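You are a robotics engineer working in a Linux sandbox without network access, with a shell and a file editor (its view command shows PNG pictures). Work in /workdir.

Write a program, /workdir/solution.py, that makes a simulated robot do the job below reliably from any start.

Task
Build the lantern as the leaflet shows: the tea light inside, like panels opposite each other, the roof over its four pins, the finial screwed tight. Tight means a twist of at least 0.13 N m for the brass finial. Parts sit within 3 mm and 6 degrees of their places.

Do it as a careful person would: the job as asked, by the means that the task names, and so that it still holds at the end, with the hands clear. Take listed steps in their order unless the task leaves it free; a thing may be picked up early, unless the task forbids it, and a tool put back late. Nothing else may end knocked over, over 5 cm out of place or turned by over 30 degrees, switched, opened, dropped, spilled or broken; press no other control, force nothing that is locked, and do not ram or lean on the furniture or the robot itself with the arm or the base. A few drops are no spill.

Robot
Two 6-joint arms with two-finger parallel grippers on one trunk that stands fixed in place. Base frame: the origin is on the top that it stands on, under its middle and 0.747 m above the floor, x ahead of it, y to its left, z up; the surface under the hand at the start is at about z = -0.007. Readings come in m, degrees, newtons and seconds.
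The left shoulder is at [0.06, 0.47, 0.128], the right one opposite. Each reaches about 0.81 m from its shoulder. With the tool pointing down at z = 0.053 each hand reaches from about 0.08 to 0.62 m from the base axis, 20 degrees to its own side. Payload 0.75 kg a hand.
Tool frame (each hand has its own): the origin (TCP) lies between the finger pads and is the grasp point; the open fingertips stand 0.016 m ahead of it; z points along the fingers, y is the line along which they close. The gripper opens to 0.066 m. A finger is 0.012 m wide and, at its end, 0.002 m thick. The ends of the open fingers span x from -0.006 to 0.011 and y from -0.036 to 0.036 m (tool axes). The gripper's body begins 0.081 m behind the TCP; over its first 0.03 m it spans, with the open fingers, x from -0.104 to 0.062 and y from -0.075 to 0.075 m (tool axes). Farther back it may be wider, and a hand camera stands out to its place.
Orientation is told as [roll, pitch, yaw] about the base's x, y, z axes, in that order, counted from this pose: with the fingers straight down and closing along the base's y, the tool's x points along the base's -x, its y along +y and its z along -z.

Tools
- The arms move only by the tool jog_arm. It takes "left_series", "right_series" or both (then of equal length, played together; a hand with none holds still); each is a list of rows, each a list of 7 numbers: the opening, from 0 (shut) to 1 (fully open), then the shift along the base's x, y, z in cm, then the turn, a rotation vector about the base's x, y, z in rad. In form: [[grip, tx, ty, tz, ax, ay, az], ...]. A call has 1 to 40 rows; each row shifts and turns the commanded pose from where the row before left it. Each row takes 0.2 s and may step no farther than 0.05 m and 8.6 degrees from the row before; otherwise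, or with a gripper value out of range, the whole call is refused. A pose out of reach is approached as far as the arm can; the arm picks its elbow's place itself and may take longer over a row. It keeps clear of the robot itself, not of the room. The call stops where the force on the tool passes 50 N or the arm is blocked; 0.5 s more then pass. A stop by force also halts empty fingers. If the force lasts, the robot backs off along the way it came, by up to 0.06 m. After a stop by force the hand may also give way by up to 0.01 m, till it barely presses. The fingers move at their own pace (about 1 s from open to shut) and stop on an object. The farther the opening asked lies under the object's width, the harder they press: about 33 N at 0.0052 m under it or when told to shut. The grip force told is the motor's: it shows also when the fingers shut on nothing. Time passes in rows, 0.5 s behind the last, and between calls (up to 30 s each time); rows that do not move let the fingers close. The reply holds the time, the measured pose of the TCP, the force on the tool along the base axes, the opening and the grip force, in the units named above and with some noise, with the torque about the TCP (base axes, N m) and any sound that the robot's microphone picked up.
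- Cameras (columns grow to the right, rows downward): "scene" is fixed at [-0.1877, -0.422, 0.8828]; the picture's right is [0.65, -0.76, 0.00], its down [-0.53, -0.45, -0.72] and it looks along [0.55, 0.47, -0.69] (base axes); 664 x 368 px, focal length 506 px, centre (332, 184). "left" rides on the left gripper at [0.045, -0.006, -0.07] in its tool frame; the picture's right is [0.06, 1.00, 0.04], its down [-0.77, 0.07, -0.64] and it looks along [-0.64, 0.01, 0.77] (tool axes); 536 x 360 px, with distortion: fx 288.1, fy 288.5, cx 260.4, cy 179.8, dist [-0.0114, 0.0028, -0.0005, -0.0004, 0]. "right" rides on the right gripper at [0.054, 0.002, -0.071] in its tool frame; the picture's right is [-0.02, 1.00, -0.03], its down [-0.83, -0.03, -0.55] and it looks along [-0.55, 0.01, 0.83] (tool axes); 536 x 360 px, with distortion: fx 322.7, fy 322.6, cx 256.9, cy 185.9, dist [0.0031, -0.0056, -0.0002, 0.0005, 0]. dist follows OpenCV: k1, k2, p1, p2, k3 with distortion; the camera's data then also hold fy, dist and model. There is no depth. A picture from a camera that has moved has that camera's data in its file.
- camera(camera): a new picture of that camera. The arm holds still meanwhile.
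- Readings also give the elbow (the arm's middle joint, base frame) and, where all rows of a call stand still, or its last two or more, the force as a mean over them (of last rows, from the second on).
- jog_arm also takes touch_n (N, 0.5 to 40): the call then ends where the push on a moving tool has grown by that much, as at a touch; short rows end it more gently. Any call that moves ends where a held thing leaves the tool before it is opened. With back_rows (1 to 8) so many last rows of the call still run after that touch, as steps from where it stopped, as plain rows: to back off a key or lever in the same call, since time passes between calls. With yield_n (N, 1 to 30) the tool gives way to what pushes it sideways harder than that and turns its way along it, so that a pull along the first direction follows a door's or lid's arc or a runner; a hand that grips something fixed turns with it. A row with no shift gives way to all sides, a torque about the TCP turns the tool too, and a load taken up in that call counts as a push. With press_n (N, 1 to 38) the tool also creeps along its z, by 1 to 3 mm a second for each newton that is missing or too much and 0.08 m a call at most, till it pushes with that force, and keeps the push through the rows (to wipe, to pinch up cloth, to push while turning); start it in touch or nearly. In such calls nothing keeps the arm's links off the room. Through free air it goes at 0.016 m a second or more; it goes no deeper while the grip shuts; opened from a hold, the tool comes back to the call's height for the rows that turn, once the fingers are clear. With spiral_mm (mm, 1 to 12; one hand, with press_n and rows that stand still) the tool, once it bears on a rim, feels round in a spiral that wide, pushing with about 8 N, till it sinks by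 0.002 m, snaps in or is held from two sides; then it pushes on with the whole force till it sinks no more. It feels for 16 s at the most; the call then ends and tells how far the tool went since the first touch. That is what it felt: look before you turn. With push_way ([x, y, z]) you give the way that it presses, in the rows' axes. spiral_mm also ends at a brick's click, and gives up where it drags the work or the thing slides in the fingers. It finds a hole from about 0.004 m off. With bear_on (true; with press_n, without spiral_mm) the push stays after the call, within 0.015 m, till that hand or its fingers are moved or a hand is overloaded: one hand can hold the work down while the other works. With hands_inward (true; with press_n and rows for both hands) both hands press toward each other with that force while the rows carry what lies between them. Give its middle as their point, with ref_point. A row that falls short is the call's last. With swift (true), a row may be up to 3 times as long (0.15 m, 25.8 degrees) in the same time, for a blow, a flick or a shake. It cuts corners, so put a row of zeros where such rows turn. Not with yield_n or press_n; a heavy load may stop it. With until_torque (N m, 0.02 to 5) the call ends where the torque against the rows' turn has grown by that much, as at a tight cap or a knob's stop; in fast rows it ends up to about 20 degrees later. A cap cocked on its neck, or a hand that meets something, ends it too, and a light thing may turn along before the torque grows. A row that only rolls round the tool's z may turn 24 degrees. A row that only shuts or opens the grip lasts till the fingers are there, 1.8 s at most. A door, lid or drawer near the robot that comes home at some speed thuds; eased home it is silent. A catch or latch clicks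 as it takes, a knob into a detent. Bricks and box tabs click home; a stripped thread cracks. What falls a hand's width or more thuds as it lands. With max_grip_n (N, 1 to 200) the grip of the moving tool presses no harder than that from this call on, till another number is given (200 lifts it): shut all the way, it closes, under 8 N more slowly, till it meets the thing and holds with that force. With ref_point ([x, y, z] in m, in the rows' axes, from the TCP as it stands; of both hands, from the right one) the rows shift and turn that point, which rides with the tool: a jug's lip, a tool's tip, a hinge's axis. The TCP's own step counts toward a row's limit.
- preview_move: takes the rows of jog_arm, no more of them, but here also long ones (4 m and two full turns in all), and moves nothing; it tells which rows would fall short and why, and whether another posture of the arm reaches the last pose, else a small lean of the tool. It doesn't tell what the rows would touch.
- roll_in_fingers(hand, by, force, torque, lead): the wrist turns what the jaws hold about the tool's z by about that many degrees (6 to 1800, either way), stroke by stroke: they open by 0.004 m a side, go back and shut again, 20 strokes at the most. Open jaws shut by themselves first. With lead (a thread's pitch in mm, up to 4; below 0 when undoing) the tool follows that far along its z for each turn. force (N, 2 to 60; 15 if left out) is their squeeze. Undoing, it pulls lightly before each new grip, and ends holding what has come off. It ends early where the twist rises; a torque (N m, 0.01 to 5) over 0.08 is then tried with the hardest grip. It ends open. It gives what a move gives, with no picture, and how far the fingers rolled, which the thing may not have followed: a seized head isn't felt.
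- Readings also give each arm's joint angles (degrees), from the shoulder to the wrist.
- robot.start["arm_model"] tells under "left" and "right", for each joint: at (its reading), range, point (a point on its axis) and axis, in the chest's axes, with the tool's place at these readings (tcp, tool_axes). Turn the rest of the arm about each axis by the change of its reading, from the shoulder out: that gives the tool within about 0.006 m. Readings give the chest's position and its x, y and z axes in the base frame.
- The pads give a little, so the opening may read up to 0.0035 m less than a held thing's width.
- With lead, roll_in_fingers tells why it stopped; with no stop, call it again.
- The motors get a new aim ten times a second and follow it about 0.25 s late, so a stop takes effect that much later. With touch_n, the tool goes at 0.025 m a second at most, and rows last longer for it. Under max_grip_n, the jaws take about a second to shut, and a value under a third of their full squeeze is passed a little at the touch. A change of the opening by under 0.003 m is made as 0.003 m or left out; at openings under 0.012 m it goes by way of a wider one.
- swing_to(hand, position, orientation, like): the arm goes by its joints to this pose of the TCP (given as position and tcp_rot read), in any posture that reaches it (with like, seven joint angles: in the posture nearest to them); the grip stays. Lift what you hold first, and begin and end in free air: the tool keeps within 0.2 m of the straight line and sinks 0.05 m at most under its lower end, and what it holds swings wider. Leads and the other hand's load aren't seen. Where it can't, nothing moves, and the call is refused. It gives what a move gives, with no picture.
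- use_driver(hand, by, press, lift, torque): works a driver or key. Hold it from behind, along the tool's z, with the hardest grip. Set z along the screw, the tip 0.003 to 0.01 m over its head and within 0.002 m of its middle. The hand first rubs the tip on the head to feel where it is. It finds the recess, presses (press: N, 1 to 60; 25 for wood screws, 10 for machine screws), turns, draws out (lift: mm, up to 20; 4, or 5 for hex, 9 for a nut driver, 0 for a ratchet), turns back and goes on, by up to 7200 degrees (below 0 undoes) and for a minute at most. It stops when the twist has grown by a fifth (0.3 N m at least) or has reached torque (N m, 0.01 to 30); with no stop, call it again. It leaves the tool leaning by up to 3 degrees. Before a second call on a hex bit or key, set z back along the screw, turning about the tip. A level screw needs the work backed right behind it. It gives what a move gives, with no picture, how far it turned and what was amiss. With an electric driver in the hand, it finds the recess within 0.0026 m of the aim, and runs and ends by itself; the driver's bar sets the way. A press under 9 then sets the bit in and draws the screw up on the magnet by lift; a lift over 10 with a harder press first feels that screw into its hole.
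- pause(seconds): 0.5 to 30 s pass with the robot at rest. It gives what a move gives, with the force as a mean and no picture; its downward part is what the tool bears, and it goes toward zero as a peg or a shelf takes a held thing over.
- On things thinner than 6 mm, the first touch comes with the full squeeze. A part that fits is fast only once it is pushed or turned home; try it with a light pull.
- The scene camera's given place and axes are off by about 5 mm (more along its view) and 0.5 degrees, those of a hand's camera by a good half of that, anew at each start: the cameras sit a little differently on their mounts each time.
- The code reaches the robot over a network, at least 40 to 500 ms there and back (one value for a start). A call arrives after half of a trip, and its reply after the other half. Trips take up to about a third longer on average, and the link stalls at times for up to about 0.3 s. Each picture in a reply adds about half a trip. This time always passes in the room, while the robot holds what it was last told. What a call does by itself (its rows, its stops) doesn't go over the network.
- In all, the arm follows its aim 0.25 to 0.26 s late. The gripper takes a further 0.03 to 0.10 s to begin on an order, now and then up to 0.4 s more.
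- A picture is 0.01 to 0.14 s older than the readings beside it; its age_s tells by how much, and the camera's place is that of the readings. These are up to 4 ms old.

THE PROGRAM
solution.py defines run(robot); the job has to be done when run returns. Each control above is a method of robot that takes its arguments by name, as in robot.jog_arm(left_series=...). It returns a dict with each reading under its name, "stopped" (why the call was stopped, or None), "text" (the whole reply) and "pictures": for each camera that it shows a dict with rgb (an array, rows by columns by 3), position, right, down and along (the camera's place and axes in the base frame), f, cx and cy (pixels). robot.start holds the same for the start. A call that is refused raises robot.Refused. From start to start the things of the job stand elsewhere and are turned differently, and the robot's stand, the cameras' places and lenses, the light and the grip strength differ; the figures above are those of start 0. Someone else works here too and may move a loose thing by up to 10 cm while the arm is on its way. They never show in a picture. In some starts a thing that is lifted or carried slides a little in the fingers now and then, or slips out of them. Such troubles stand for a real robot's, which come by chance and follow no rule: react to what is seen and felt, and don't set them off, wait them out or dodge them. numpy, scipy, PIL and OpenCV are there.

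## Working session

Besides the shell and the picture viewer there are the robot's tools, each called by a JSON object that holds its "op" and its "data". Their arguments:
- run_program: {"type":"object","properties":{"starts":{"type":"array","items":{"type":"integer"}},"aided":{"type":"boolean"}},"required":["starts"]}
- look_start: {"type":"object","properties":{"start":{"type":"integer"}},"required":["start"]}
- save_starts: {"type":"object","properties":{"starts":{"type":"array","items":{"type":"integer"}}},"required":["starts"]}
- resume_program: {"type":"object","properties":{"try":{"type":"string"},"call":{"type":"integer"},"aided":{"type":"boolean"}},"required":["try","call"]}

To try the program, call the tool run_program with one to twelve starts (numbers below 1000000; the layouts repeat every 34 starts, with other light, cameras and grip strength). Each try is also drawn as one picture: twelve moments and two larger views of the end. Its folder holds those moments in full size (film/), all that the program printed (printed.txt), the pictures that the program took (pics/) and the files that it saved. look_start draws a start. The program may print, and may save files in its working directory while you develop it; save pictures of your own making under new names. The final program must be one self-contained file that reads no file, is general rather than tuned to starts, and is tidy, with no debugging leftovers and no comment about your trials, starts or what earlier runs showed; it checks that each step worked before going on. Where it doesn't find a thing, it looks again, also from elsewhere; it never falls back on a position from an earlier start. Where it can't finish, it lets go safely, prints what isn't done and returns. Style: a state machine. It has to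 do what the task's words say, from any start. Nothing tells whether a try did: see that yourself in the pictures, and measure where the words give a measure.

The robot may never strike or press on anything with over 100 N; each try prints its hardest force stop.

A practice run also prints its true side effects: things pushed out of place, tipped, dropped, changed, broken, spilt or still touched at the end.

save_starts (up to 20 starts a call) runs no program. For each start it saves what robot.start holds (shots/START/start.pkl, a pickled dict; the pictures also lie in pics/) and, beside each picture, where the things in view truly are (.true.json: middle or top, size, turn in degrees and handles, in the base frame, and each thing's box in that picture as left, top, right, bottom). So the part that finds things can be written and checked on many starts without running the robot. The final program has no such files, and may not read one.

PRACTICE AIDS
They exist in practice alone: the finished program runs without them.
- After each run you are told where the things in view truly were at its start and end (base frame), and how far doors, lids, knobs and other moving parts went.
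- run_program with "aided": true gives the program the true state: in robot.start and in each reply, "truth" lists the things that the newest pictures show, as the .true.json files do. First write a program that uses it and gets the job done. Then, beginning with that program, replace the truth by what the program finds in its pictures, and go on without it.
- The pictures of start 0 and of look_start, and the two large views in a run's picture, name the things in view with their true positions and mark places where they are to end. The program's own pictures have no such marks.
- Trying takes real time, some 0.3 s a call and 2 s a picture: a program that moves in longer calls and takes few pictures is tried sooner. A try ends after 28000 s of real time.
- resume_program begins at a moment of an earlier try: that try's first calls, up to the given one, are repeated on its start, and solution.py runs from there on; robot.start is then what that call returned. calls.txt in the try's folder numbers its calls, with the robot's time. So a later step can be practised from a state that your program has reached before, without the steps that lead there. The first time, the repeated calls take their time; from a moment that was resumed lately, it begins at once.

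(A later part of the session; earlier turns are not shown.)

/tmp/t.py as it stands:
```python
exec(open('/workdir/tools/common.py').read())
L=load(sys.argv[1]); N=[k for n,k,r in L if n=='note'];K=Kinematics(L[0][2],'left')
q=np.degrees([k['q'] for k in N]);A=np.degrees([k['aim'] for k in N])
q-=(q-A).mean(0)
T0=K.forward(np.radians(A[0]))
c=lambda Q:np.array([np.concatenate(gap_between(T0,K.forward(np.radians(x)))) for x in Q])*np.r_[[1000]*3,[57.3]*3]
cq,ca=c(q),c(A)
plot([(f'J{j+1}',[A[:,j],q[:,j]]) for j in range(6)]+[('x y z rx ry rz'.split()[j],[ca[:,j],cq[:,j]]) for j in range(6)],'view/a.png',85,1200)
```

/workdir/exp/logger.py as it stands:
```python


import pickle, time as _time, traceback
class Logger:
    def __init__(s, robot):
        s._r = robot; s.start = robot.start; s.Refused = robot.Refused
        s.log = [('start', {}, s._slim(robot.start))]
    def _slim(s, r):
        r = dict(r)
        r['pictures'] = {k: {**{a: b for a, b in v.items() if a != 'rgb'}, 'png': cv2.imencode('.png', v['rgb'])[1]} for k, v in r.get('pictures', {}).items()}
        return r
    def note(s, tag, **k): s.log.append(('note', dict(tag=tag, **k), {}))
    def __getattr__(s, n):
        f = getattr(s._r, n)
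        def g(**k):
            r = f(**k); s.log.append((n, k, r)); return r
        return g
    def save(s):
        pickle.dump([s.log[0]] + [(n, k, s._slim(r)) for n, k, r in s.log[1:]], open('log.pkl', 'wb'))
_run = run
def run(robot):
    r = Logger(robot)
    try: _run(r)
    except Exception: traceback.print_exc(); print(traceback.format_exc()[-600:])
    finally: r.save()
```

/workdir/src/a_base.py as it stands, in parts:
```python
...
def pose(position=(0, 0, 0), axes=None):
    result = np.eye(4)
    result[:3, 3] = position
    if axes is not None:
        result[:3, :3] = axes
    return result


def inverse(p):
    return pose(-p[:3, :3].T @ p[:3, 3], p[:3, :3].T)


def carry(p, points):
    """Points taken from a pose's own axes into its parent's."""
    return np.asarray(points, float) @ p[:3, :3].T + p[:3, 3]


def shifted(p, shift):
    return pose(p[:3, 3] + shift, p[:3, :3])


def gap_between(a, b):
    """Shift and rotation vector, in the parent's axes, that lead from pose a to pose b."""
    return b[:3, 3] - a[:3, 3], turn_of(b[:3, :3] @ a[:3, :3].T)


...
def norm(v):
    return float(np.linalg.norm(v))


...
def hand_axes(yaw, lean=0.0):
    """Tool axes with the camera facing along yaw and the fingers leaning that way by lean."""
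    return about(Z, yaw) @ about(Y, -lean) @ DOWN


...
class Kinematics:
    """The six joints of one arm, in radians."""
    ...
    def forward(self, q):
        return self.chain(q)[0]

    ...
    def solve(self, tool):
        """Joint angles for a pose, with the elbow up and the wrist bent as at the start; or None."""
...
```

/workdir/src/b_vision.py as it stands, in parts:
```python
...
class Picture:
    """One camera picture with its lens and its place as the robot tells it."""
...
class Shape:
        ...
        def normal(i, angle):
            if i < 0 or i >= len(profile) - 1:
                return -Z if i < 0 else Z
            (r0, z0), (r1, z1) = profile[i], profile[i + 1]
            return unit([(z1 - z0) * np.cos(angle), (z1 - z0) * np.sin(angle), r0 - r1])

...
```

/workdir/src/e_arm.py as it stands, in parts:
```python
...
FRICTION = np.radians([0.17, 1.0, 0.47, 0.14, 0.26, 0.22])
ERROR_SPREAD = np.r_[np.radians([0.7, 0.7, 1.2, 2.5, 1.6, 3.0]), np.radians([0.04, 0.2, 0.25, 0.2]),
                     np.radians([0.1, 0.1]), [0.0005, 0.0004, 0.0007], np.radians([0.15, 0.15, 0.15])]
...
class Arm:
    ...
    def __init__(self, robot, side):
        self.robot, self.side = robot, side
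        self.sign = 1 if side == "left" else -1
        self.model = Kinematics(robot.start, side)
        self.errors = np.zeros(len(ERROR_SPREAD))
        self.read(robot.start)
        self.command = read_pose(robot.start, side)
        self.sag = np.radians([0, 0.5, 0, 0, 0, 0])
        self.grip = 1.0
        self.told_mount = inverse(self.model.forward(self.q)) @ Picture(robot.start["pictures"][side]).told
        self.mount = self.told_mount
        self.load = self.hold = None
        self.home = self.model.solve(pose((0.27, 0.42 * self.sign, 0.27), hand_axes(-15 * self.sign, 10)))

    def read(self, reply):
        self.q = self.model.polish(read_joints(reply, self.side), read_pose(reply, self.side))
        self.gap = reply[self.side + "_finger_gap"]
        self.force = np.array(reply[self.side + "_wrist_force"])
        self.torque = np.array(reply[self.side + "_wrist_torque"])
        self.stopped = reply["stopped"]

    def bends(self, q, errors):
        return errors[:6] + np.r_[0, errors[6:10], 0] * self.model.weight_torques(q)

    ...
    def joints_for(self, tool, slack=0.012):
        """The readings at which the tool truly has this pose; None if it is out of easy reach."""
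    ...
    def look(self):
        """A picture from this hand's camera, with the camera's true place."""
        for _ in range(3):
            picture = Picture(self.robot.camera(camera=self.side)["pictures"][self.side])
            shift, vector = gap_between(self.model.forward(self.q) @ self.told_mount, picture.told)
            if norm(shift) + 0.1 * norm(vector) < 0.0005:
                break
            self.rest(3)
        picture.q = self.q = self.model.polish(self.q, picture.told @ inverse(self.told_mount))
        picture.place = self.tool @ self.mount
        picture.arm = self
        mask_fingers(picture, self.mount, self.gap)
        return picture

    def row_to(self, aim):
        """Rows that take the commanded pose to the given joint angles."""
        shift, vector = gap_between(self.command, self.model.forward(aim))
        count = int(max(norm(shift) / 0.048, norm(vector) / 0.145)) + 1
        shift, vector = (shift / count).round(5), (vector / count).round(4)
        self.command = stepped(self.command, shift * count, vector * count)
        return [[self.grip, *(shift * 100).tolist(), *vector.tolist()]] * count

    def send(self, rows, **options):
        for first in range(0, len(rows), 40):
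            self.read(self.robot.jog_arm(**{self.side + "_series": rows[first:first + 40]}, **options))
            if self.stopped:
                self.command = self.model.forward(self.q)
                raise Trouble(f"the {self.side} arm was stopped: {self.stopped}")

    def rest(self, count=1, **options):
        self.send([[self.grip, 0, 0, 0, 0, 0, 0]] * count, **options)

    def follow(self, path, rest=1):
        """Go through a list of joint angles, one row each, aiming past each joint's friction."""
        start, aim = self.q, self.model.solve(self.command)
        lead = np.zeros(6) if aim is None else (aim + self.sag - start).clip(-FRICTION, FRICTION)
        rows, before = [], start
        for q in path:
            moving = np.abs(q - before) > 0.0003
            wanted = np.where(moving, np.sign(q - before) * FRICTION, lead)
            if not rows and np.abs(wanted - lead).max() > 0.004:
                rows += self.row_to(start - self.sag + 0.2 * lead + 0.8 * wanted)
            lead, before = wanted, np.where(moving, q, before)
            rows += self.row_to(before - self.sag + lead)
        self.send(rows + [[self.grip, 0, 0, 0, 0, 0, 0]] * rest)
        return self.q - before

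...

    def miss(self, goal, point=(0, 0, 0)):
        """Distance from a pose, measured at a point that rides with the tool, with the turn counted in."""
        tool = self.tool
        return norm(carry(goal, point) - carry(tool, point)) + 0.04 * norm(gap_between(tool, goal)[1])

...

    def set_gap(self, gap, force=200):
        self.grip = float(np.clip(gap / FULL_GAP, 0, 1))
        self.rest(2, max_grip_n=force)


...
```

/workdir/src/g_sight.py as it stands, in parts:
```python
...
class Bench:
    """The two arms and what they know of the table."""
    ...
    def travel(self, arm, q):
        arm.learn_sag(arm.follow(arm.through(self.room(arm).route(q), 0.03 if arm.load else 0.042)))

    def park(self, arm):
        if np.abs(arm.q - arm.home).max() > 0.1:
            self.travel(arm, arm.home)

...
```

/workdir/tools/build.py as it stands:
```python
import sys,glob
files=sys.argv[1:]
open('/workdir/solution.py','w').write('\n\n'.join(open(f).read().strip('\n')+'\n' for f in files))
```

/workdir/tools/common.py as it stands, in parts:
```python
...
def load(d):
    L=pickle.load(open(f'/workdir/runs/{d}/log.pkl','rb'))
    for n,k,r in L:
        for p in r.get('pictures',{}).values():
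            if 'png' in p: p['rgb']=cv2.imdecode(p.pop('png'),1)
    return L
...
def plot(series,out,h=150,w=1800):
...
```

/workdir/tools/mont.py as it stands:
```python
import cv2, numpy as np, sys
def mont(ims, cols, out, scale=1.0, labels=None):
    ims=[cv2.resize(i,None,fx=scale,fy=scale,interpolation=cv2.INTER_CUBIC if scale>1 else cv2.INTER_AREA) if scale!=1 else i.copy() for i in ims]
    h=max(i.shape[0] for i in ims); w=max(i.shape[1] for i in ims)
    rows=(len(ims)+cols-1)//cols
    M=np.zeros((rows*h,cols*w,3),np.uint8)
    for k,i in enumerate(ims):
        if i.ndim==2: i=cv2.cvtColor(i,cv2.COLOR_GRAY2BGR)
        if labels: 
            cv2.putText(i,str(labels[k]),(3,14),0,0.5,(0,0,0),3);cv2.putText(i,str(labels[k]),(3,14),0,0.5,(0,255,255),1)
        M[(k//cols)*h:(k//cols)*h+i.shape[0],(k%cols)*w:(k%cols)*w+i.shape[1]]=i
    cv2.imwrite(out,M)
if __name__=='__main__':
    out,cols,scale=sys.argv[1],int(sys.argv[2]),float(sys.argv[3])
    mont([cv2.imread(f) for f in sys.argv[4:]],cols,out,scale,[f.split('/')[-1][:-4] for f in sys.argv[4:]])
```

{"op": "run_program", "data": {"starts": [10], "aided": true}}

```text
start 10: the program ran to its end; ended at 260 s after 122 calls; force stops 0; side effects: none; picture: runs/009_start10/film.png
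truly, at the start (base frame, m): battery tea light middle [0.276, -0.167, 0.023], turned -163.0 degrees; fir panel middle [0.316, 0.394, 0.052], turned 78.0 degrees; fir panel middle [0.282, 0.278, 0.052], turned -85.0 degrees; star panel middle [0.395, 0.42, 0.052], turned 94.0 degrees; star panel middle [0.404, 0.284, 0.052], turned -87.0 degrees; lantern roof middle [0.424, -0.197, 0.026], turned -76.0 degrees; brass finial middle [0.212, 0.114, 0.018], turned -142.0 degrees; beeswax candle middle [0.427, -0.458, 0.05], turned -101.0 degrees; beeswax candle middle [0.427, -0.51, 0.05], turned -100.0 degrees; beeswax candle middle [0.427, -0.405, 0.051], turned -94.0 degrees; beeswax candle middle [0.427, -0.353, 0.051], turned -84.0 degrees; advent ring middle [0.353, -0.686, 0.02], turned -91.0 degrees; advent board middle [0.348, -0.688, 0.011], turned -90.0 degrees; advent leaflet middle [0.612, -0.676, 0.13], turned -90.0 degrees; lantern frame middle [0.348, 0.119, 0.064], turned -90.0 degrees; lantern board middle [0.348, 0.119, 0.007], turned -90.0 degrees
truly, at the end (base frame, m): battery tea light middle [0.276, -0.167, 0.023], turned -163.0 degrees; fir panel middle [0.316, 0.394, 0.052], turned 78.0 degrees; fir panel middle [0.282, 0.278, 0.052], turned -85.0 degrees; star panel middle [0.395, 0.42, 0.052], turned 94.0 degrees; star panel middle [0.404, 0.284, 0.052], turned -87.0 degrees; lantern roof middle [0.424, -0.197, 0.026], turned -76.0 degrees; brass finial middle [0.212, 0.114, 0.018], turned -142.0 degrees; lantern frame middle [0.348, 0.119, 0.064], turned -90.0 degrees; lantern board middle [0.348, 0.119, 0.007], turned -90.0 degrees; brass candle cup middle [0.275, -0.406, 0.022], turned -91.0 degrees; brass candle cup middle [0.337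, -0.408, 0.022], turned -88.0 degrees; brass candle cup middle [0.294, -0.489, 0.022], turned -96.0 degrees; brass candle cup middle [0.344, -0.494, 0.021], turned -91.0 degrees; beeswax candle middle [0.428, -0.406, 0.051], turned -103.0 degrees; beeswax candle middle [0.428, -0.458, 0.051], turned -105.0 degrees; beeswax candle middle [0.427, -0.353, 0.051], turned -79.0 degrees
```

```bash
cd /workdir && python3 /tmp/t.py 009_start10
```

```text
(no output)
```

View /workdir/view/a.png

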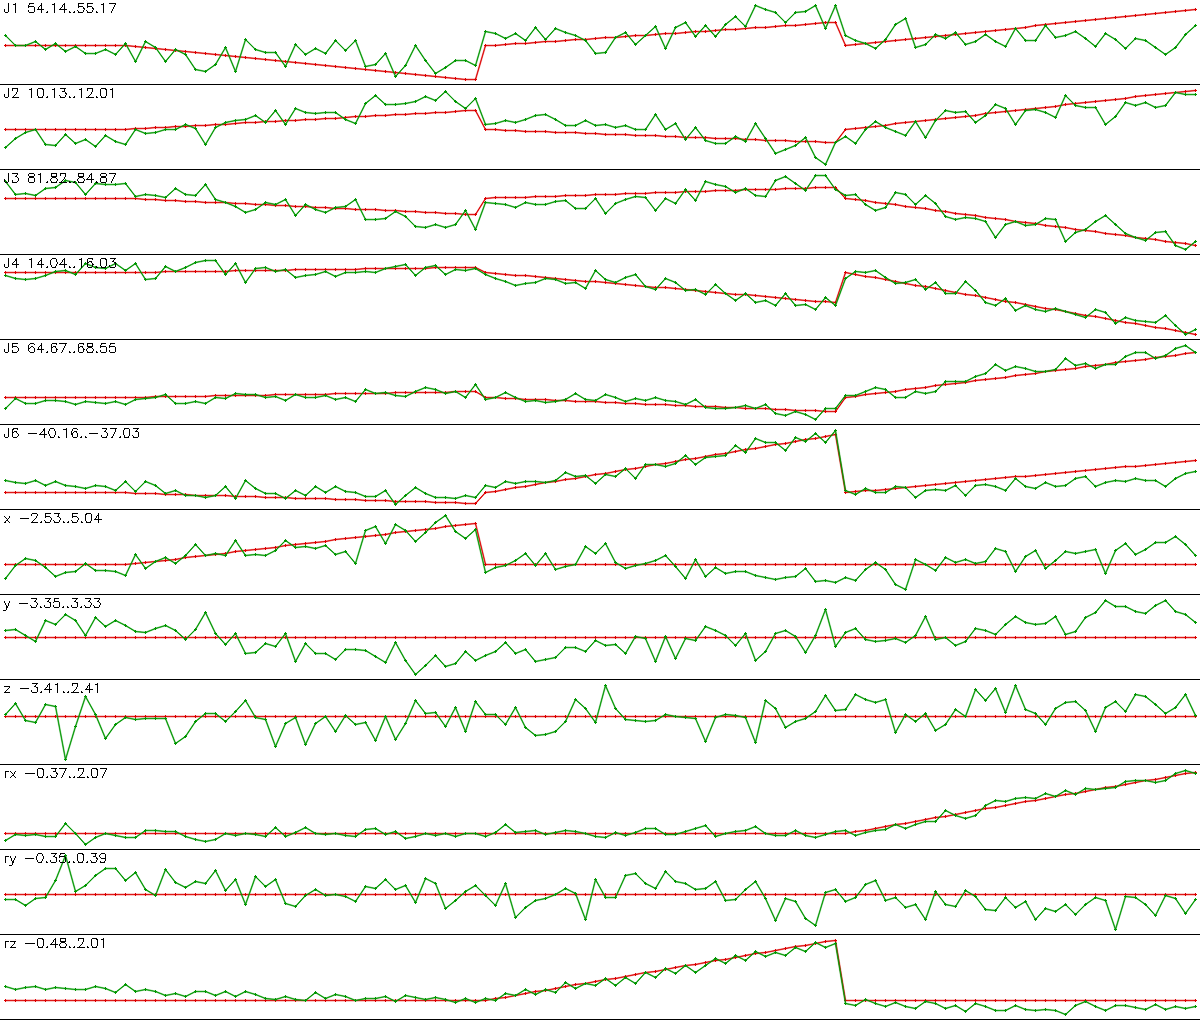

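```bash
cd /workdir && cat > exp/e3.py <<'E'
def run(robot):
    B=Bench(robot); a=B.left
    B.park(B.right)
    B.travel(a,a.joints_for(pose((0.3,0.05,0.23),hand_axes(-90,25))))
    def go(ds,note=True):
        for d in ds: a.command=shifted(a.command,np.array(d)/1000)
        a.send([[1,*(np.array(d)/10).tolist(),0,0,0] for d in ds])
        if note: robot.note('n',aim=a.model.solve(a.command),q=a.q,F=a.force,T=a.torque)
    for k in range(25):
        go([np.array([0,25.,10])*f for f in (1,0,-.4,-.3,-.2,-.1)])
    for d in [(0,-1,0),(1,0,0),(0,0,-1)]:
        d=np.array(d,float); go([-d*20,0*d,d*8,d*6,d*4,d*1,d*.5],False)
        for k in range(35): go([d*.2])
E
python3 tools/build.py src/*.py exp/e3.py exp/logger.py; cat > /tmp/t.py <<'E'
exec(open('/workdir/tools/common.py').read())
L=load(sys.argv[1]); N=[k for n,k,r in L if n=='note'];K=Kinematics(L[0][2],'left')
q=np.degrees([k['q'] for k in N]);A=np.degrees([k['aim'] for k in N])
for s in [slice(0,25),slice(25,60),slice(60,95),slice(95,130)]: q[s]-=(q-A)[s].mean(0)
T0=K.forward(np.radians(A[0]))
c=lambda Q:np.array([np.concatenate(gap_between(T0,K.forward(np.radians(x)))) for x in Q])*np.r_[[1000]*3,[57.3]*3]
cq,ca=c(q),c(A)
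plot([(f'J{j+1}',[A[:,j],q[:,j]]) for j in range(6)]+[('x y z rx ry rz'.split()[j],[ca[:,j],cq[:,j]]) for j in range(6)],'view/a.png',85,1200)
E
```

```text
(no output)
```

{"op": "run_program", "data": {"starts": [10], "aided": true}}

```text
start 10: the program ran to its end; ended at 157 s after 135 calls; force stops 0; side effects: none; picture: runs/010_start10/film.png
truly, at the start (base frame, m): battery tea light middle [0.276, -0.167, 0.023], turned -163.0 degrees; fir panel middle [0.316, 0.394, 0.052], turned 78.0 degrees; fir panel middle [0.282, 0.278, 0.052], turned -85.0 degrees; star panel middle [0.395, 0.42, 0.052], turned 94.0 degrees; star panel middle [0.404, 0.284, 0.052], turned -87.0 degrees; lantern roof middle [0.424, -0.197, 0.026], turned -76.0 degrees; brass finial middle [0.212, 0.114, 0.018], turned -142.0 degrees; beeswax candle middle [0.427, -0.458, 0.05], turned -101.0 degrees; beeswax candle middle [0.427, -0.51, 0.05], turned -100.0 degrees; beeswax candle middle [0.427, -0.405, 0.051], turned -94.0 degrees; beeswax candle middle [0.427, -0.353, 0.051], turned -84.0 degrees; advent ring middle [0.353, -0.686, 0.02], turned -91.0 degrees; advent board middle [0.348, -0.688, 0.011], turned -90.0 degrees; advent leaflet middle [0.612, -0.676, 0.13], turned -90.0 degrees; lantern frame middle [0.348, 0.119, 0.064], turned -90.0 degrees; lantern board middle [0.348, 0.119, 0.007], turned -90.0 degrees
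truly, at the end (base frame, m): battery tea light middle [0.276, -0.167, 0.023], turned -163.0 degrees; fir panel middle [0.316, 0.394, 0.052], turned 78.0 degrees; fir panel middle [0.282, 0.278, 0.052], turned -85.0 degrees; star panel middle [0.395, 0.42, 0.052], turned 94.0 degrees; star panel middle [0.404, 0.284, 0.052], turned -87.0 degrees; lantern roof middle [0.424, -0.197, 0.026], turned -76.0 degrees; brass finial middle [0.212, 0.114, 0.018], turned -142.0 degrees; lantern frame middle [0.348, 0.119, 0.064], turned -90.0 degrees; lantern board middle [0.348, 0.119, 0.007], turned -90.0 degrees; brass candle cup middle [0.275, -0.406, 0.022], turned -91.0 degrees; brass candle cup middle [0.337, -0.408, 0.022], turned -88.0 degrees; brass candle cup middle [0.294, -0.489, 0.022], turned -96.0 degrees; brass candle cup middle [0.344, -0.494, 0.021], turned -91.0 degrees; beeswax candle middle [0.428, -0.406, 0.051], turned -102.0 degrees; beeswax candle middle [0.429, -0.458, 0.051], turned -103.0 degrees; beeswax candle middle [0.428, -0.353, 0.051], turned -81.0 degrees
```

```bash
cd /workdir && python3 /tmp/t.py 010_start10
```

```text
(no output)
```

View /workdir/view/a.png

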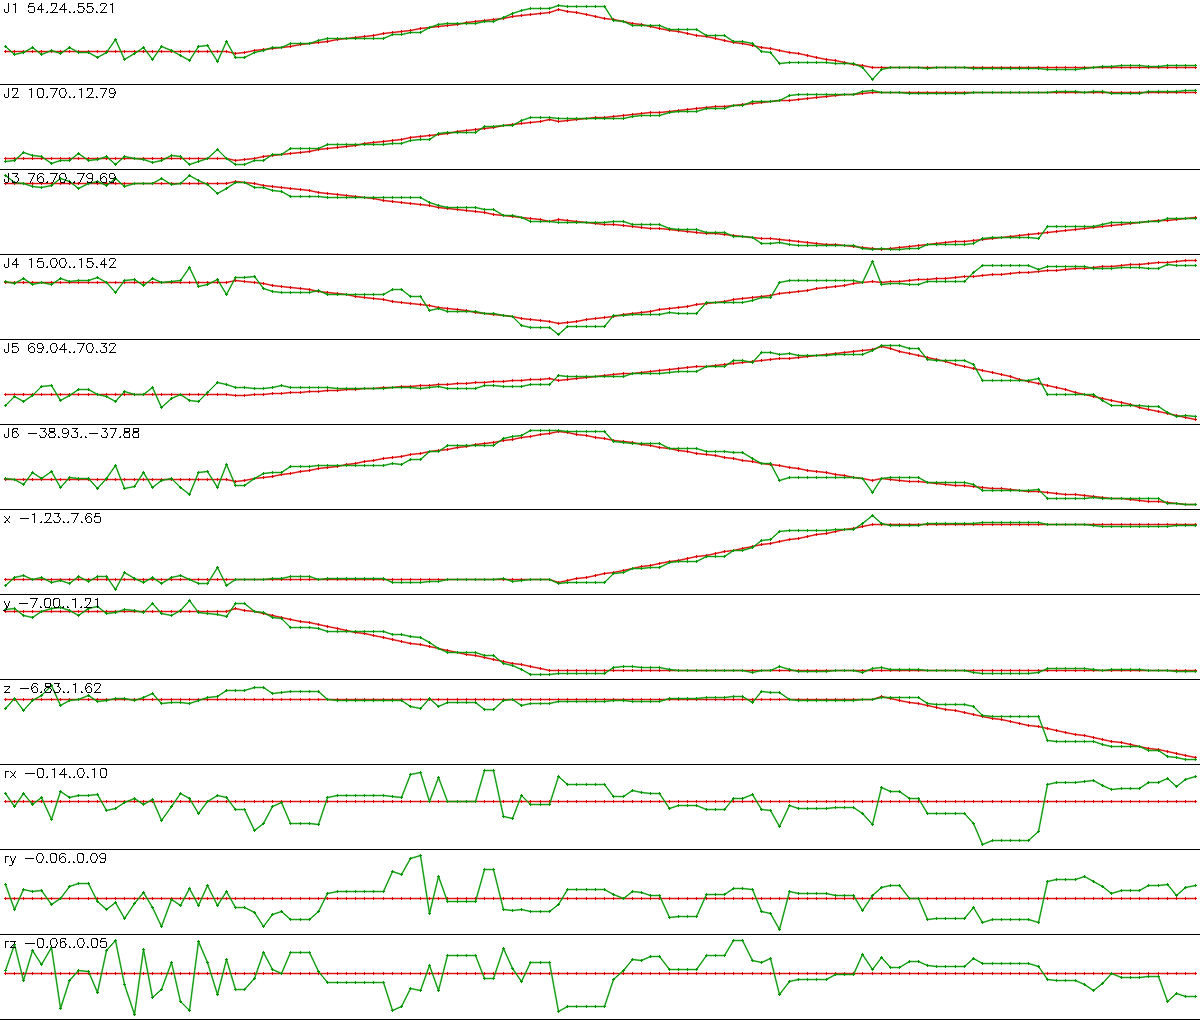

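```bash
cd /workdir
python3 - <<'E'
p='/workdir/src/e_arm.py'; s=open(p).read()
a=s.index('    def miss(self'); b=s.index('    def set_gap')
s=s[:a]+'''    def nudge(self, change):
        """Move some joints a little while friction holds the others.

        The shoulder's aim is swung within its friction, because the robot ignores very small turns."""
        ways, before = np.sign(change), self.q
        aim = self.q + change - self.sag + ways * self.friction
        aims = [aim + np.radians([0, swing, 0, 0, 0, 0]) for swing in ([0] if change[1] else [-0.6, 0.6])]
        aim = max(aims, key=lambda q: norm(gap_between(self.command, self.model.forward(q))[1]))
        self.send(self.row_to(aim) + self.still(1))
        return self.q - before - change

    def align(self, goal, point, within, weights=(1, 1, 0.15, 0.01, 0.01, 0.044), tries=14):
        """Bring the tool to a pose, judged at a point that rides with it; tells what is left."""
        for attempt in range(tries + 1):
            tool = self.tool
            jacobian = self.model.jacobian(self.q + self.bends(self.q, self.errors))[1]
            jacobian[:3] += np.cross(jacobian[3:].T, tool[:3, :3] @ point).T
            jacobian *= np.array(weights)[:, None]
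            miss = np.r_[carry(goal, point) - carry(tool, point), gap_between(tool, goal)[1]] * weights
            if norm(miss) < within or attempt == tries:
                return norm(miss)
            options = []
            for joints in NUDGED:
                change = np.zeros(6)
                change[joints] = np.linalg.lstsq(jacobian[:, joints], miss, rcond=0.02)[0]
                scatter = norm(jacobian[:, joints] * SCATTER[joints])
                options.append((norm(miss - jacobian @ change) ** 2 + 0.1 * scatter ** 2, change))
            change = min(options, key=lambda option: option[0])[1]
            off = self.nudge(change)
            self.sag = self.sag + np.where(change == 0, off * (np.abs(off) > 0.0012), 0.3 * off)
            self.friction = (self.friction - 0.2 * np.sign(change) * off).clip(0.6 * FRICTION, 1.5 * FRICTION)

    def sink(self, depth):
        """Lower the tool a little by the shoulder alone, which keeps it from straying sideways."""
        rate = -self.model.jacobian(self.q)[1][2, 1]
        self.nudge(np.array([0, depth / rate, 0, 0, 0, 0]))

'''+s[b:]
s=s.replace('''    def rest(self, count=1, **options):
        self.send([[self.grip, 0, 0, 0, 0, 0, 0]] * count, **options)
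''','''    def still(self, count):
        return [[self.grip, 0, 0, 0, 0, 0, 0]] * count

    def rest(self, count=1, **options):
        self.send(self.still(count), **options)
''')
s=s.replace("self.send(rows + [[self.grip, 0, 0, 0, 0, 0, 0]] * rest)","self.send(rows + self.still(rest))")
s=s.replace("        self.grip = 1.0\n","        self.friction = FRICTION\n        self.grip = 1.0\n")
s=s.replace(".clip(-FRICTION, FRICTION)",".clip(-self.friction, self.friction)").replace("np.sign(q - before) * FRICTION","np.sign(q - before) * self.friction")
s=s.replace("ERROR_SPREAD = np.r_","SCATTER = np.radians([0.06, 0.07, 0.14, 0.04, 0.1, 0.08])\nNUDGED = [list(joints) for count in (1, 2, 3, 4) for joints in itertools.combinations((0, 2, 3, 4, 5), count)]\nERROR_SPREAD = np.r_")
s=s.replace("0.1 * norm(vector) < 0.0005","0.1 * norm(vector) < 0.0014")
open(p,'w').write(s)
E
cat > exp/e3.py <<'E'
def run(robot):
    np.set_printoptions(precision=2,suppress=True,linewidth=170)
    B=Bench(robot); a=B.left
    B.park(B.right)
    for yaw,lean,y in [(-90,25,0.0),(-90,5,.08),(0,55,0.0),(0,25,.06)]:
        goal=pose((0.3,y,0.21),hand_axes(yaw,lean)); B.travel(a,a.joints_for(goal))
        for d in [(0,0,0),(.002,0,0),(0,.001,0),(-.001,-.001,0)]:
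            goal=shifted(goal,d); pt=carry(inverse(goal),goal[:3,3]-0.09*Z); n=len(robot.log)
            e=a.align(goal,pt,.0003); n=len(robot.log)-n; p=carry(a.tool,pt)
            a.sink(.008); p2=carry(a.tool,pt); a.sink(-.008)
            print(yaw,lean,n,round(e*1000,2),(p-carry(goal,pt))*1000,(p2-p)*1000,(carry(a.tool,pt)-p)*1000)
        print(np.degrees(a.friction))
E
python3 tools/build.py src/*.py exp/e3.py exp/logger.py
```

```text
(no output)
```

{"op": "run_program", "data": {"starts": [10], "aided": true}}

```text
start 10: the program ran to its end; ended at 235 s after 202 calls; force stops 0; side effects: none; picture: runs/011_start10/film.png
truly, at the start (base frame, m): battery tea light middle [0.276, -0.167, 0.023], turned -163.0 degrees; fir panel middle [0.316, 0.394, 0.052], turned 78.0 degrees; fir panel middle [0.282, 0.278, 0.052], turned -85.0 degrees; star panel middle [0.395, 0.42, 0.052], turned 94.0 degrees; star panel middle [0.404, 0.284, 0.052], turned -87.0 degrees; lantern roof middle [0.424, -0.197, 0.026], turned -76.0 degrees; brass finial middle [0.212, 0.114, 0.018], turned -142.0 degrees; beeswax candle middle [0.427, -0.458, 0.05], turned -101.0 degrees; beeswax candle middle [0.427, -0.51, 0.05], turned -100.0 degrees; beeswax candle middle [0.427, -0.405, 0.051], turned -94.0 degrees; beeswax candle middle [0.427, -0.353, 0.051], turned -84.0 degrees; advent ring middle [0.353, -0.686, 0.02], turned -91.0 degrees; advent board middle [0.348, -0.688, 0.011], turned -90.0 degrees; advent leaflet middle [0.612, -0.676, 0.13], turned -90.0 degrees; lantern frame middle [0.348, 0.119, 0.064], turned -90.0 degrees; lantern board middle [0.348, 0.119, 0.007], turned -90.0 degrees
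truly, at the end (base frame, m): battery tea light middle [0.276, -0.167, 0.023], turned -163.0 degrees; fir panel middle [0.316, 0.394, 0.052], turned 78.0 degrees; fir panel middle [0.282, 0.278, 0.052], turned -85.0 degrees; star panel middle [0.395, 0.42, 0.052], turned 94.0 degrees; star panel middle [0.404, 0.284, 0.052], turned -87.0 degrees; lantern roof middle [0.424, -0.197, 0.026], turned -76.0 degrees; brass finial middle [0.212, 0.114, 0.018], turned -142.0 degrees; lantern frame middle [0.348, 0.119, 0.064], turned -90.0 degrees; lantern board middle [0.348, 0.119, 0.007], turned -90.0 degrees; brass candle cup middle [0.275, -0.406, 0.022], turned -91.0 degrees; brass candle cup middle [0.337, -0.408, 0.022], turned -88.0 degrees; brass candle cup middle [0.294, -0.489, 0.022], turned -96.0 degrees; brass candle cup middle [0.344, -0.494, 0.021], turned -91.0 degrees; beeswax candle middle [0.428, -0.406, 0.051], turned -103.0 degrees; beeswax candle middle [0.429, -0.458, 0.051], turned -104.0 degrees; beeswax candle middle [0.428, -0.353, 0.051], turned -79.0 degrees
-90 25 6 0.25 [0.18 0.04 0.48] [ 0.21  0.12 -7.28] [ 0.74 -0.82 -3.18]
-90 25 5 0.28 [-0.09 -0.04  1.48] [ 1.1  -0.1  -7.48] [ 2.36  1.64 -3.67]
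-90 25 14 1.49 [ 0.51  1.35 -0.76] [ -1.04   1.82 -10.45] [-1.22  2.83 -5.55]
-90 25 14 0.6 [ 0.03  0.36 -2.07] [-0.66  0.57 -6.05] [-1.39  1.42 -0.08]
[0.17 1.   0.68 0.11 0.16 0.17]
-90 5 14 0.43 [ 0.15 -0.37  0.87] [ 0.29  0.51 -8.48] [-0.53  2.19 -4.57]
-90 5 14 1.09 [ 0.83 -0.7   0.38] [-1.06  1.7  -8.64] [-1.61  1.71 -0.89]
-90 5 2 0.29 [0.25 0.02 0.59] [-0.29  0.06 -8.1 ] [ 0.42  0.67 -0.7 ]
-90 5 11 0.22 [-0.01  0.2   0.39] [ 0.25  0.03 -9.77] [ 1.64 -0.44 -2.29]
[0.17 1.   0.38 0.11 0.18 0.16]
0 55 8 0.3 [-0.1   0.18 -0.1 ] [-0.16  0.42 -9.9 ] [-0.25  0.27 -4.89]
0 55 14 0.4 [0.1  0.3  0.53] [-0.53  0.44 -9.88] [-0.92  0.47 -7.1 ]
0 55 14 1.08 [ 0.15 -1.02 -0.87] [-0.05  0.36 -6.17] [0.12 0.99 1.  ]
0 55 14 1.25 [ 0.42  1.12 -0.47] [ 0.14 -1.78 -6.7 ] [ 0.21 -2.47  1.76]
[0.15 1.   0.37 0.13 0.16 0.18]
0 25 1 0.21 [ 0.11 -0.07 -0.31] [-0.88 -0.22 -8.2 ] [-1.68 -0.01  0.89]
0 25 13 0.25 [ 0.21 -0.03  0.49] [ 0.33  0.6  -6.1 ] [0.25 1.76 1.3 ]
0 25 7 0.24 [0.1  0.1  0.28] [-0.62 -0.18 -5.19] [0.11 0.02 4.71]
0 25 14 1.24 [-0.37  1.17 -0.1 ] [-0.22 -0.01 -8.43] [2.26 0.78 0.2 ]
[0.17 1.   0.35 0.09 0.16 0.22]
```

```bash
cd /workdir && cat > /tmp/t.py <<'E'
exec(open('/workdir/tools/common.py').read())
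L=load('011_start10'); O=aims(L,'left')[1:100];K=Kinematics(L[0][2],'left')
q=np.degrees([o[2] for o in O]);A=np.degrees([o[1][-1] for o in O])
n=[i for i,o in enumerate(O) if len(o[1])>3][0]
for s in (slice(0,n),slice(n,None)):
    A[s]+=(q-A)[s].mean(0); m=q[s].mean(0); A[s]-=m;q[s]-=m
plot([(f'J{j+1}',[A[:95,j],q[:95,j]]) for j in range(6)],'view/a.png',150,1500)
E
python3 /tmp/t.py
```

```text
(no output)
```

View /workdir/view/a.png

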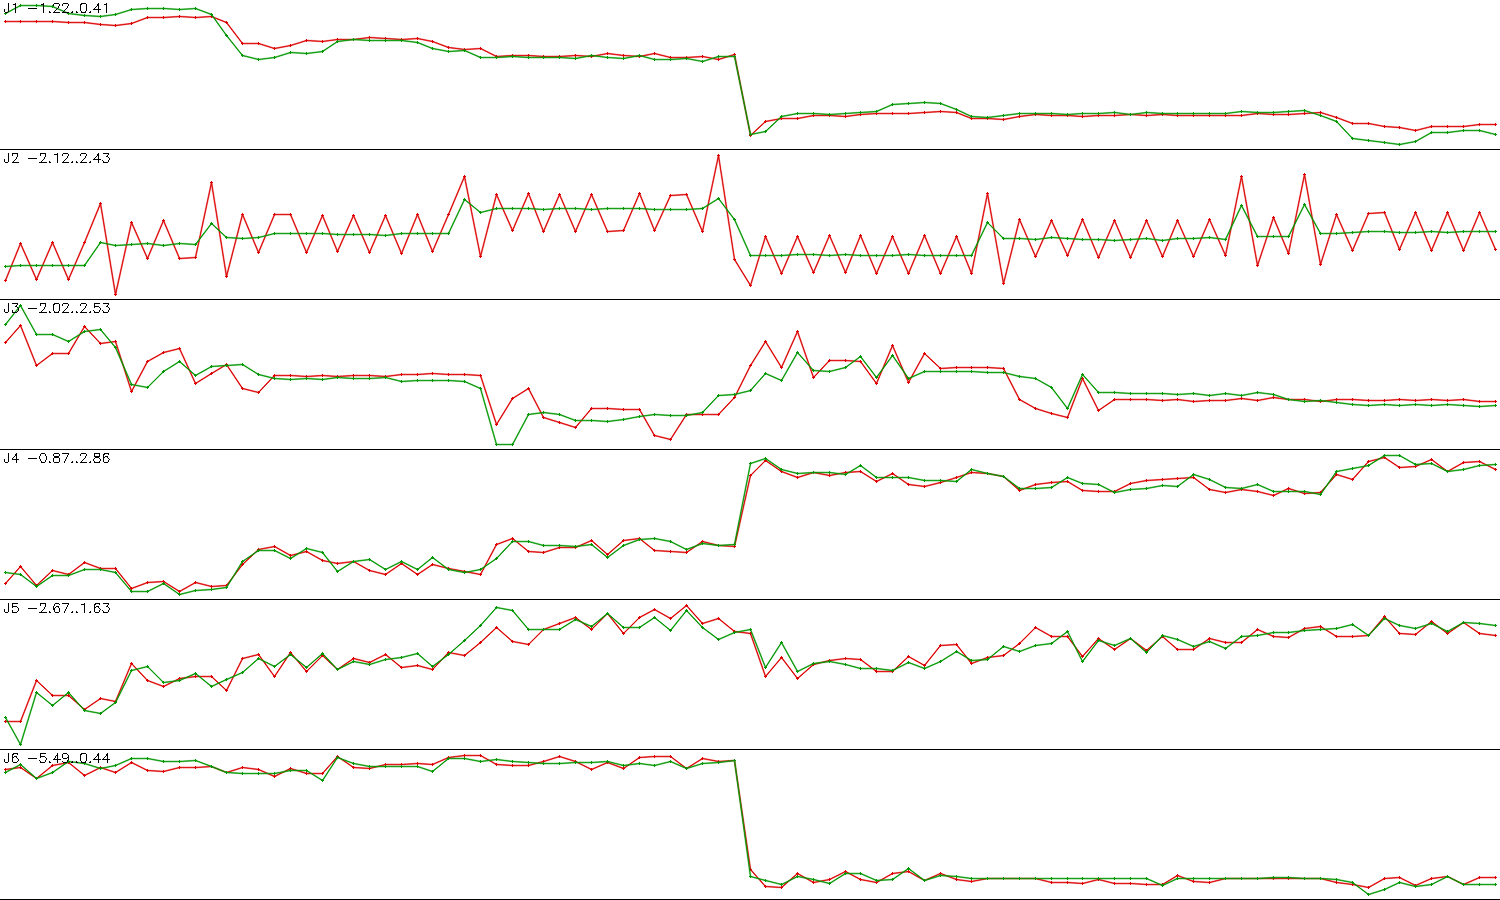

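```bash
cd /workdir && cat > exp/e3.py <<'E'
def run(robot):
    B=Bench(robot); a=B.left
    B.park(B.right)
    B.travel(a,a.joints_for(pose((0.3,0.05,0.23),hand_axes(-90,25))))
    rng=np.random.default_rng(0)
    def go(rows):
        a.send([[1,*np.array(r,float).tolist()] for r in rows])
        robot.note('n',q=a.q)
    t=np.array([0,2.5,1,0,0,0]);F=(1,0,-.4,-.3,-.2,-.1);r=np.array([0,0,0,0,0,.1])
    for k in range(25):
        u=t+np.r_[rng.normal(0,.1,3),0,0,0]; go([u*f for f in F])
    for k in range(25): go([r,-r]+[t*f for f in F])
    for k in range(25): go([(t+r)*f for f in F])
    for k in range(25): go([t*f for f in F]+[0*t,0*t])
    for k in range(25): go([t*f for f in F]+[r*.2,-r*.2])
    for k in range(25): go([t*f for f in (1,0,-.4,-.3,-.3)])
E
python3 tools/build.py src/*.py exp/e3.py exp/logger.py; cat > /tmp/t.py <<'E'
exec(open('/workdir/tools/common.py').read())
L=load(sys.argv[1]); N=[k for n,k,r in L if n=='note'];K=Kinematics(L[0][2],'left')
q=np.array([k['q'] for k in N]);T0=K.forward(q[0])
c=np.array([np.concatenate(gap_between(T0,K.forward(x))) for x in q])*np.r_[[1000]*3,[57.3]*3]
for s in c.reshape(-1,25,6): print(s.mean(0),s.std(0),np.diff(s,axis=0).std(0)/1.414)
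plot([('x y z rx ry rz'.split()[j],[c[:,j]]) for j in range(3)],'view/a.png',100,1200)
E
```

```text
(no output)
```

{"op": "run_program", "data": {"starts": [0], "aided": true}}

```text
start 0: the program ran to its end; ended at 306 s after 152 calls; force stops 0; side effects: none; picture: runs/012_start0/film.png
truly, at the start (base frame, m): battery tea light middle [0.287, -0.042, 0.02], turned -29.0 degrees; fir panel middle [0.333, 0.231, 0.05], turned 86.0 degrees; fir panel middle [0.461, 0.222, 0.05], turned 86.0 degrees; star panel middle [0.342, 0.363, 0.05], turned 86.0 degrees; star panel middle [0.454, 0.357, 0.05], turned 83.0 degrees; lantern roof middle [0.412, -0.237, 0.023], turned 171.0 degrees; brass finial middle [0.257, 0.086, 0.015], turned 39.0 degrees; beeswax candle middle [0.381, -0.416, 0.048], turned -148.0 degrees; beeswax candle middle [0.458, -0.515, 0.048], turned -61.0 degrees; beeswax candle middle [0.479, -0.398, 0.048], turned -134.0 degrees; brass candle cup middle [0.353, -0.481, 0.019], turned -64.0 degrees; beeswax candle middle [0.463, -0.591, 0.048], turned -70.0 degrees; advent ring middle [0.32, -0.738, 0.017], turned -94.0 degrees; advent board middle [0.32, -0.739, 0.006], turned -94.0 degrees; advent leaflet middle [0.583, -0.756, 0.125], turned -94.0 degrees; lantern frame middle [0.375, 0.055, 0.064], turned -94.0 degrees
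truly, at the end (base frame, m): battery tea light middle [0.287, -0.042, 0.02], turned -29.0 degrees; fir panel middle [0.333, 0.231, 0.05], turned 86.0 degrees; fir panel middle [0.461, 0.222, 0.05], turned 86.0 degrees; star panel middle [0.342, 0.363, 0.05], turned 86.0 degrees; star panel middle [0.454, 0.357, 0.05], turned 83.0 degrees; lantern roof middle [0.412, -0.237, 0.023], turned 171.0 degrees; brass finial middle [0.257, 0.086, 0.015], turned 39.0 degrees; lantern frame middle [0.375, 0.055, 0.064], turned -94.0 degrees; lantern board middle [0.375, 0.055, 0.003], turned -94.0 degrees; beeswax candle middle [0.381, -0.416, 0.048], turned -148.0 degrees; brass candle cup middle [0.286, -0.491, 0.019], turned -63.0 degrees; brass candle cup middle [0.353, -0.481, 0.019], turned -64.0 degrees; brass candle cup middle [0.32, -0.572, 0.019], turned -85.0 degrees; beeswax candle middle [0.479, -0.398, 0.048], turned -134.0 degrees; beeswax candle middle [0.458, -0.515, 0.048], turned -61.0 degrees; beeswax candle middle [0.463, -0.591, 0.048], turned -70.0 degrees
```

```bash
cd /workdir && python3 /tmp/t.py 012_start0
```

```text
[ 0.13  0.71  0.25  0.27  0.01 -0.03] [0.34 0.34 0.32 0.06 0.01 0.02] [0.36 0.29 0.29 0.05 0.01 0.02]
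[ 0.17  0.95  0.22  0.23 -0.1  -0.1 ] [0.22 0.37 0.34 0.12 0.1  0.07] [0.23 0.39 0.28 0.13 0.1  0.07]
[ 1.34  0.29  0.48 -0.   -0.41  0.34] [0.43 0.32 0.36 0.1  0.1  0.14] [0.43 0.32 0.43 0.11 0.1  0.12]
[ 0.26  0.81  0.29  0.22 -0.03 -0.16] [0.36 0.3  0.35 0.03 0.02 0.01] [0.35 0.26 0.23 0.03 0.02 0.01]
[ 0.31 -0.65  0.66  0.02 -0.26  0.18] [0.66 0.47 0.5  0.12 0.11 0.23] [0.64 0.48 0.45 0.1  0.11 0.23]
[ 0.13  1.23  0.27  0.27  0.01 -0.38] [0.38 0.26 0.36 0.01 0.01 0.02] [0.34 0.25 0.35 0.01 0.01 0.01]
```

View /workdir/view/a.png

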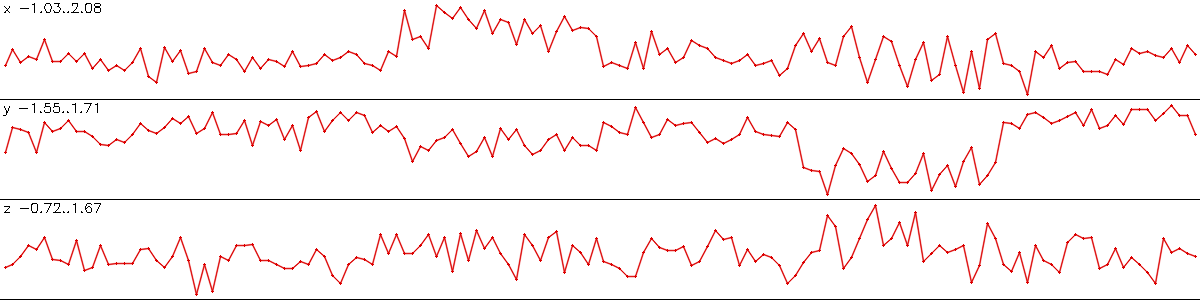

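```bash
cd /workdir && cat > /tmp/t.py <<'E'
exec(open('/workdir/tools/common.py').read())
for d in ['006_start0','006_start10','011_start10']:
    L=load(d); O=aims(L,'left')
    Fs=np.arange(0,1.3,.02)[:,None]*np.ones(6); lead=Fs*0; prev=None; S=[];small=[]
    for i,A,q,r in O:
        for a in np.degrees(A):
            if prev is not None: lead=np.clip(lead+a-prev,-Fs,Fs)
            prev=a
        S.append(np.degrees(q)-prev+lead); small.append(np.degrees(q))
    S=np.array(S); ok=np.abs(np.diff(small,axis=0)).max(1); ok=(ok<3)&(ok>.08)
    e=np.diff(S,axis=0)[ok].std(0); print(d,ok.sum(),Fs[e.argmin(0),0],e.min(0))
E
python3 /tmp/t.py; cat > /tmp/t.py <<'E'
exec(open('/workdir/tools/common.py').read())
for kind,out in (('post','a'),('hand','b')):
  ims=[]
  for d in ['006_start0','006_start10']:
    L=load(d)
    for n,k,r in L:
        if n=='camera': P=Picture(r['pictures'][k['camera']])
        if n=='note' and k.get('kind')==kind: ims.append((255*(P.rgb[...,::-1]/255)**(.55 if kind=='hand' else 1)).astype(np.uint8))
  print(len(ims)); mont(ims[:9],3,f'view/{out}.jpg')
E
python3 /tmp/t.py
```

```text
006_start0 85 [0.16 0.98 0.4  0.1  0.18 0.14] [0.09 0.12 0.21 0.22 0.23 0.25]
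006_start10 82 [0.12 0.84 0.44 0.1  0.14 0.1 ] [0.14 0.21 0.22 0.18 0.25 0.27]
011_start10 195 [0.1  1.1  0.36 0.1  0.08 0.08] [0.06 0.14 0.2  0.13 0.25 0.21]
0Traceback (most recent call last):
  File "/tmp/t.py", line 9, in <module>
    print(len(ims)); mont(ims[:9],3,f'view/{out}.jpg')
                     ~~~~^^^^^^^^^^^^^^^^^^^^^^^^^^^^^
  File "/workdir/tools/mont.py", line 4, in mont
    h=max(i.shape[0] for i in ims); w=max(i.shape[1] for i in ims)
ValueError: max() iterable argument is empty
```

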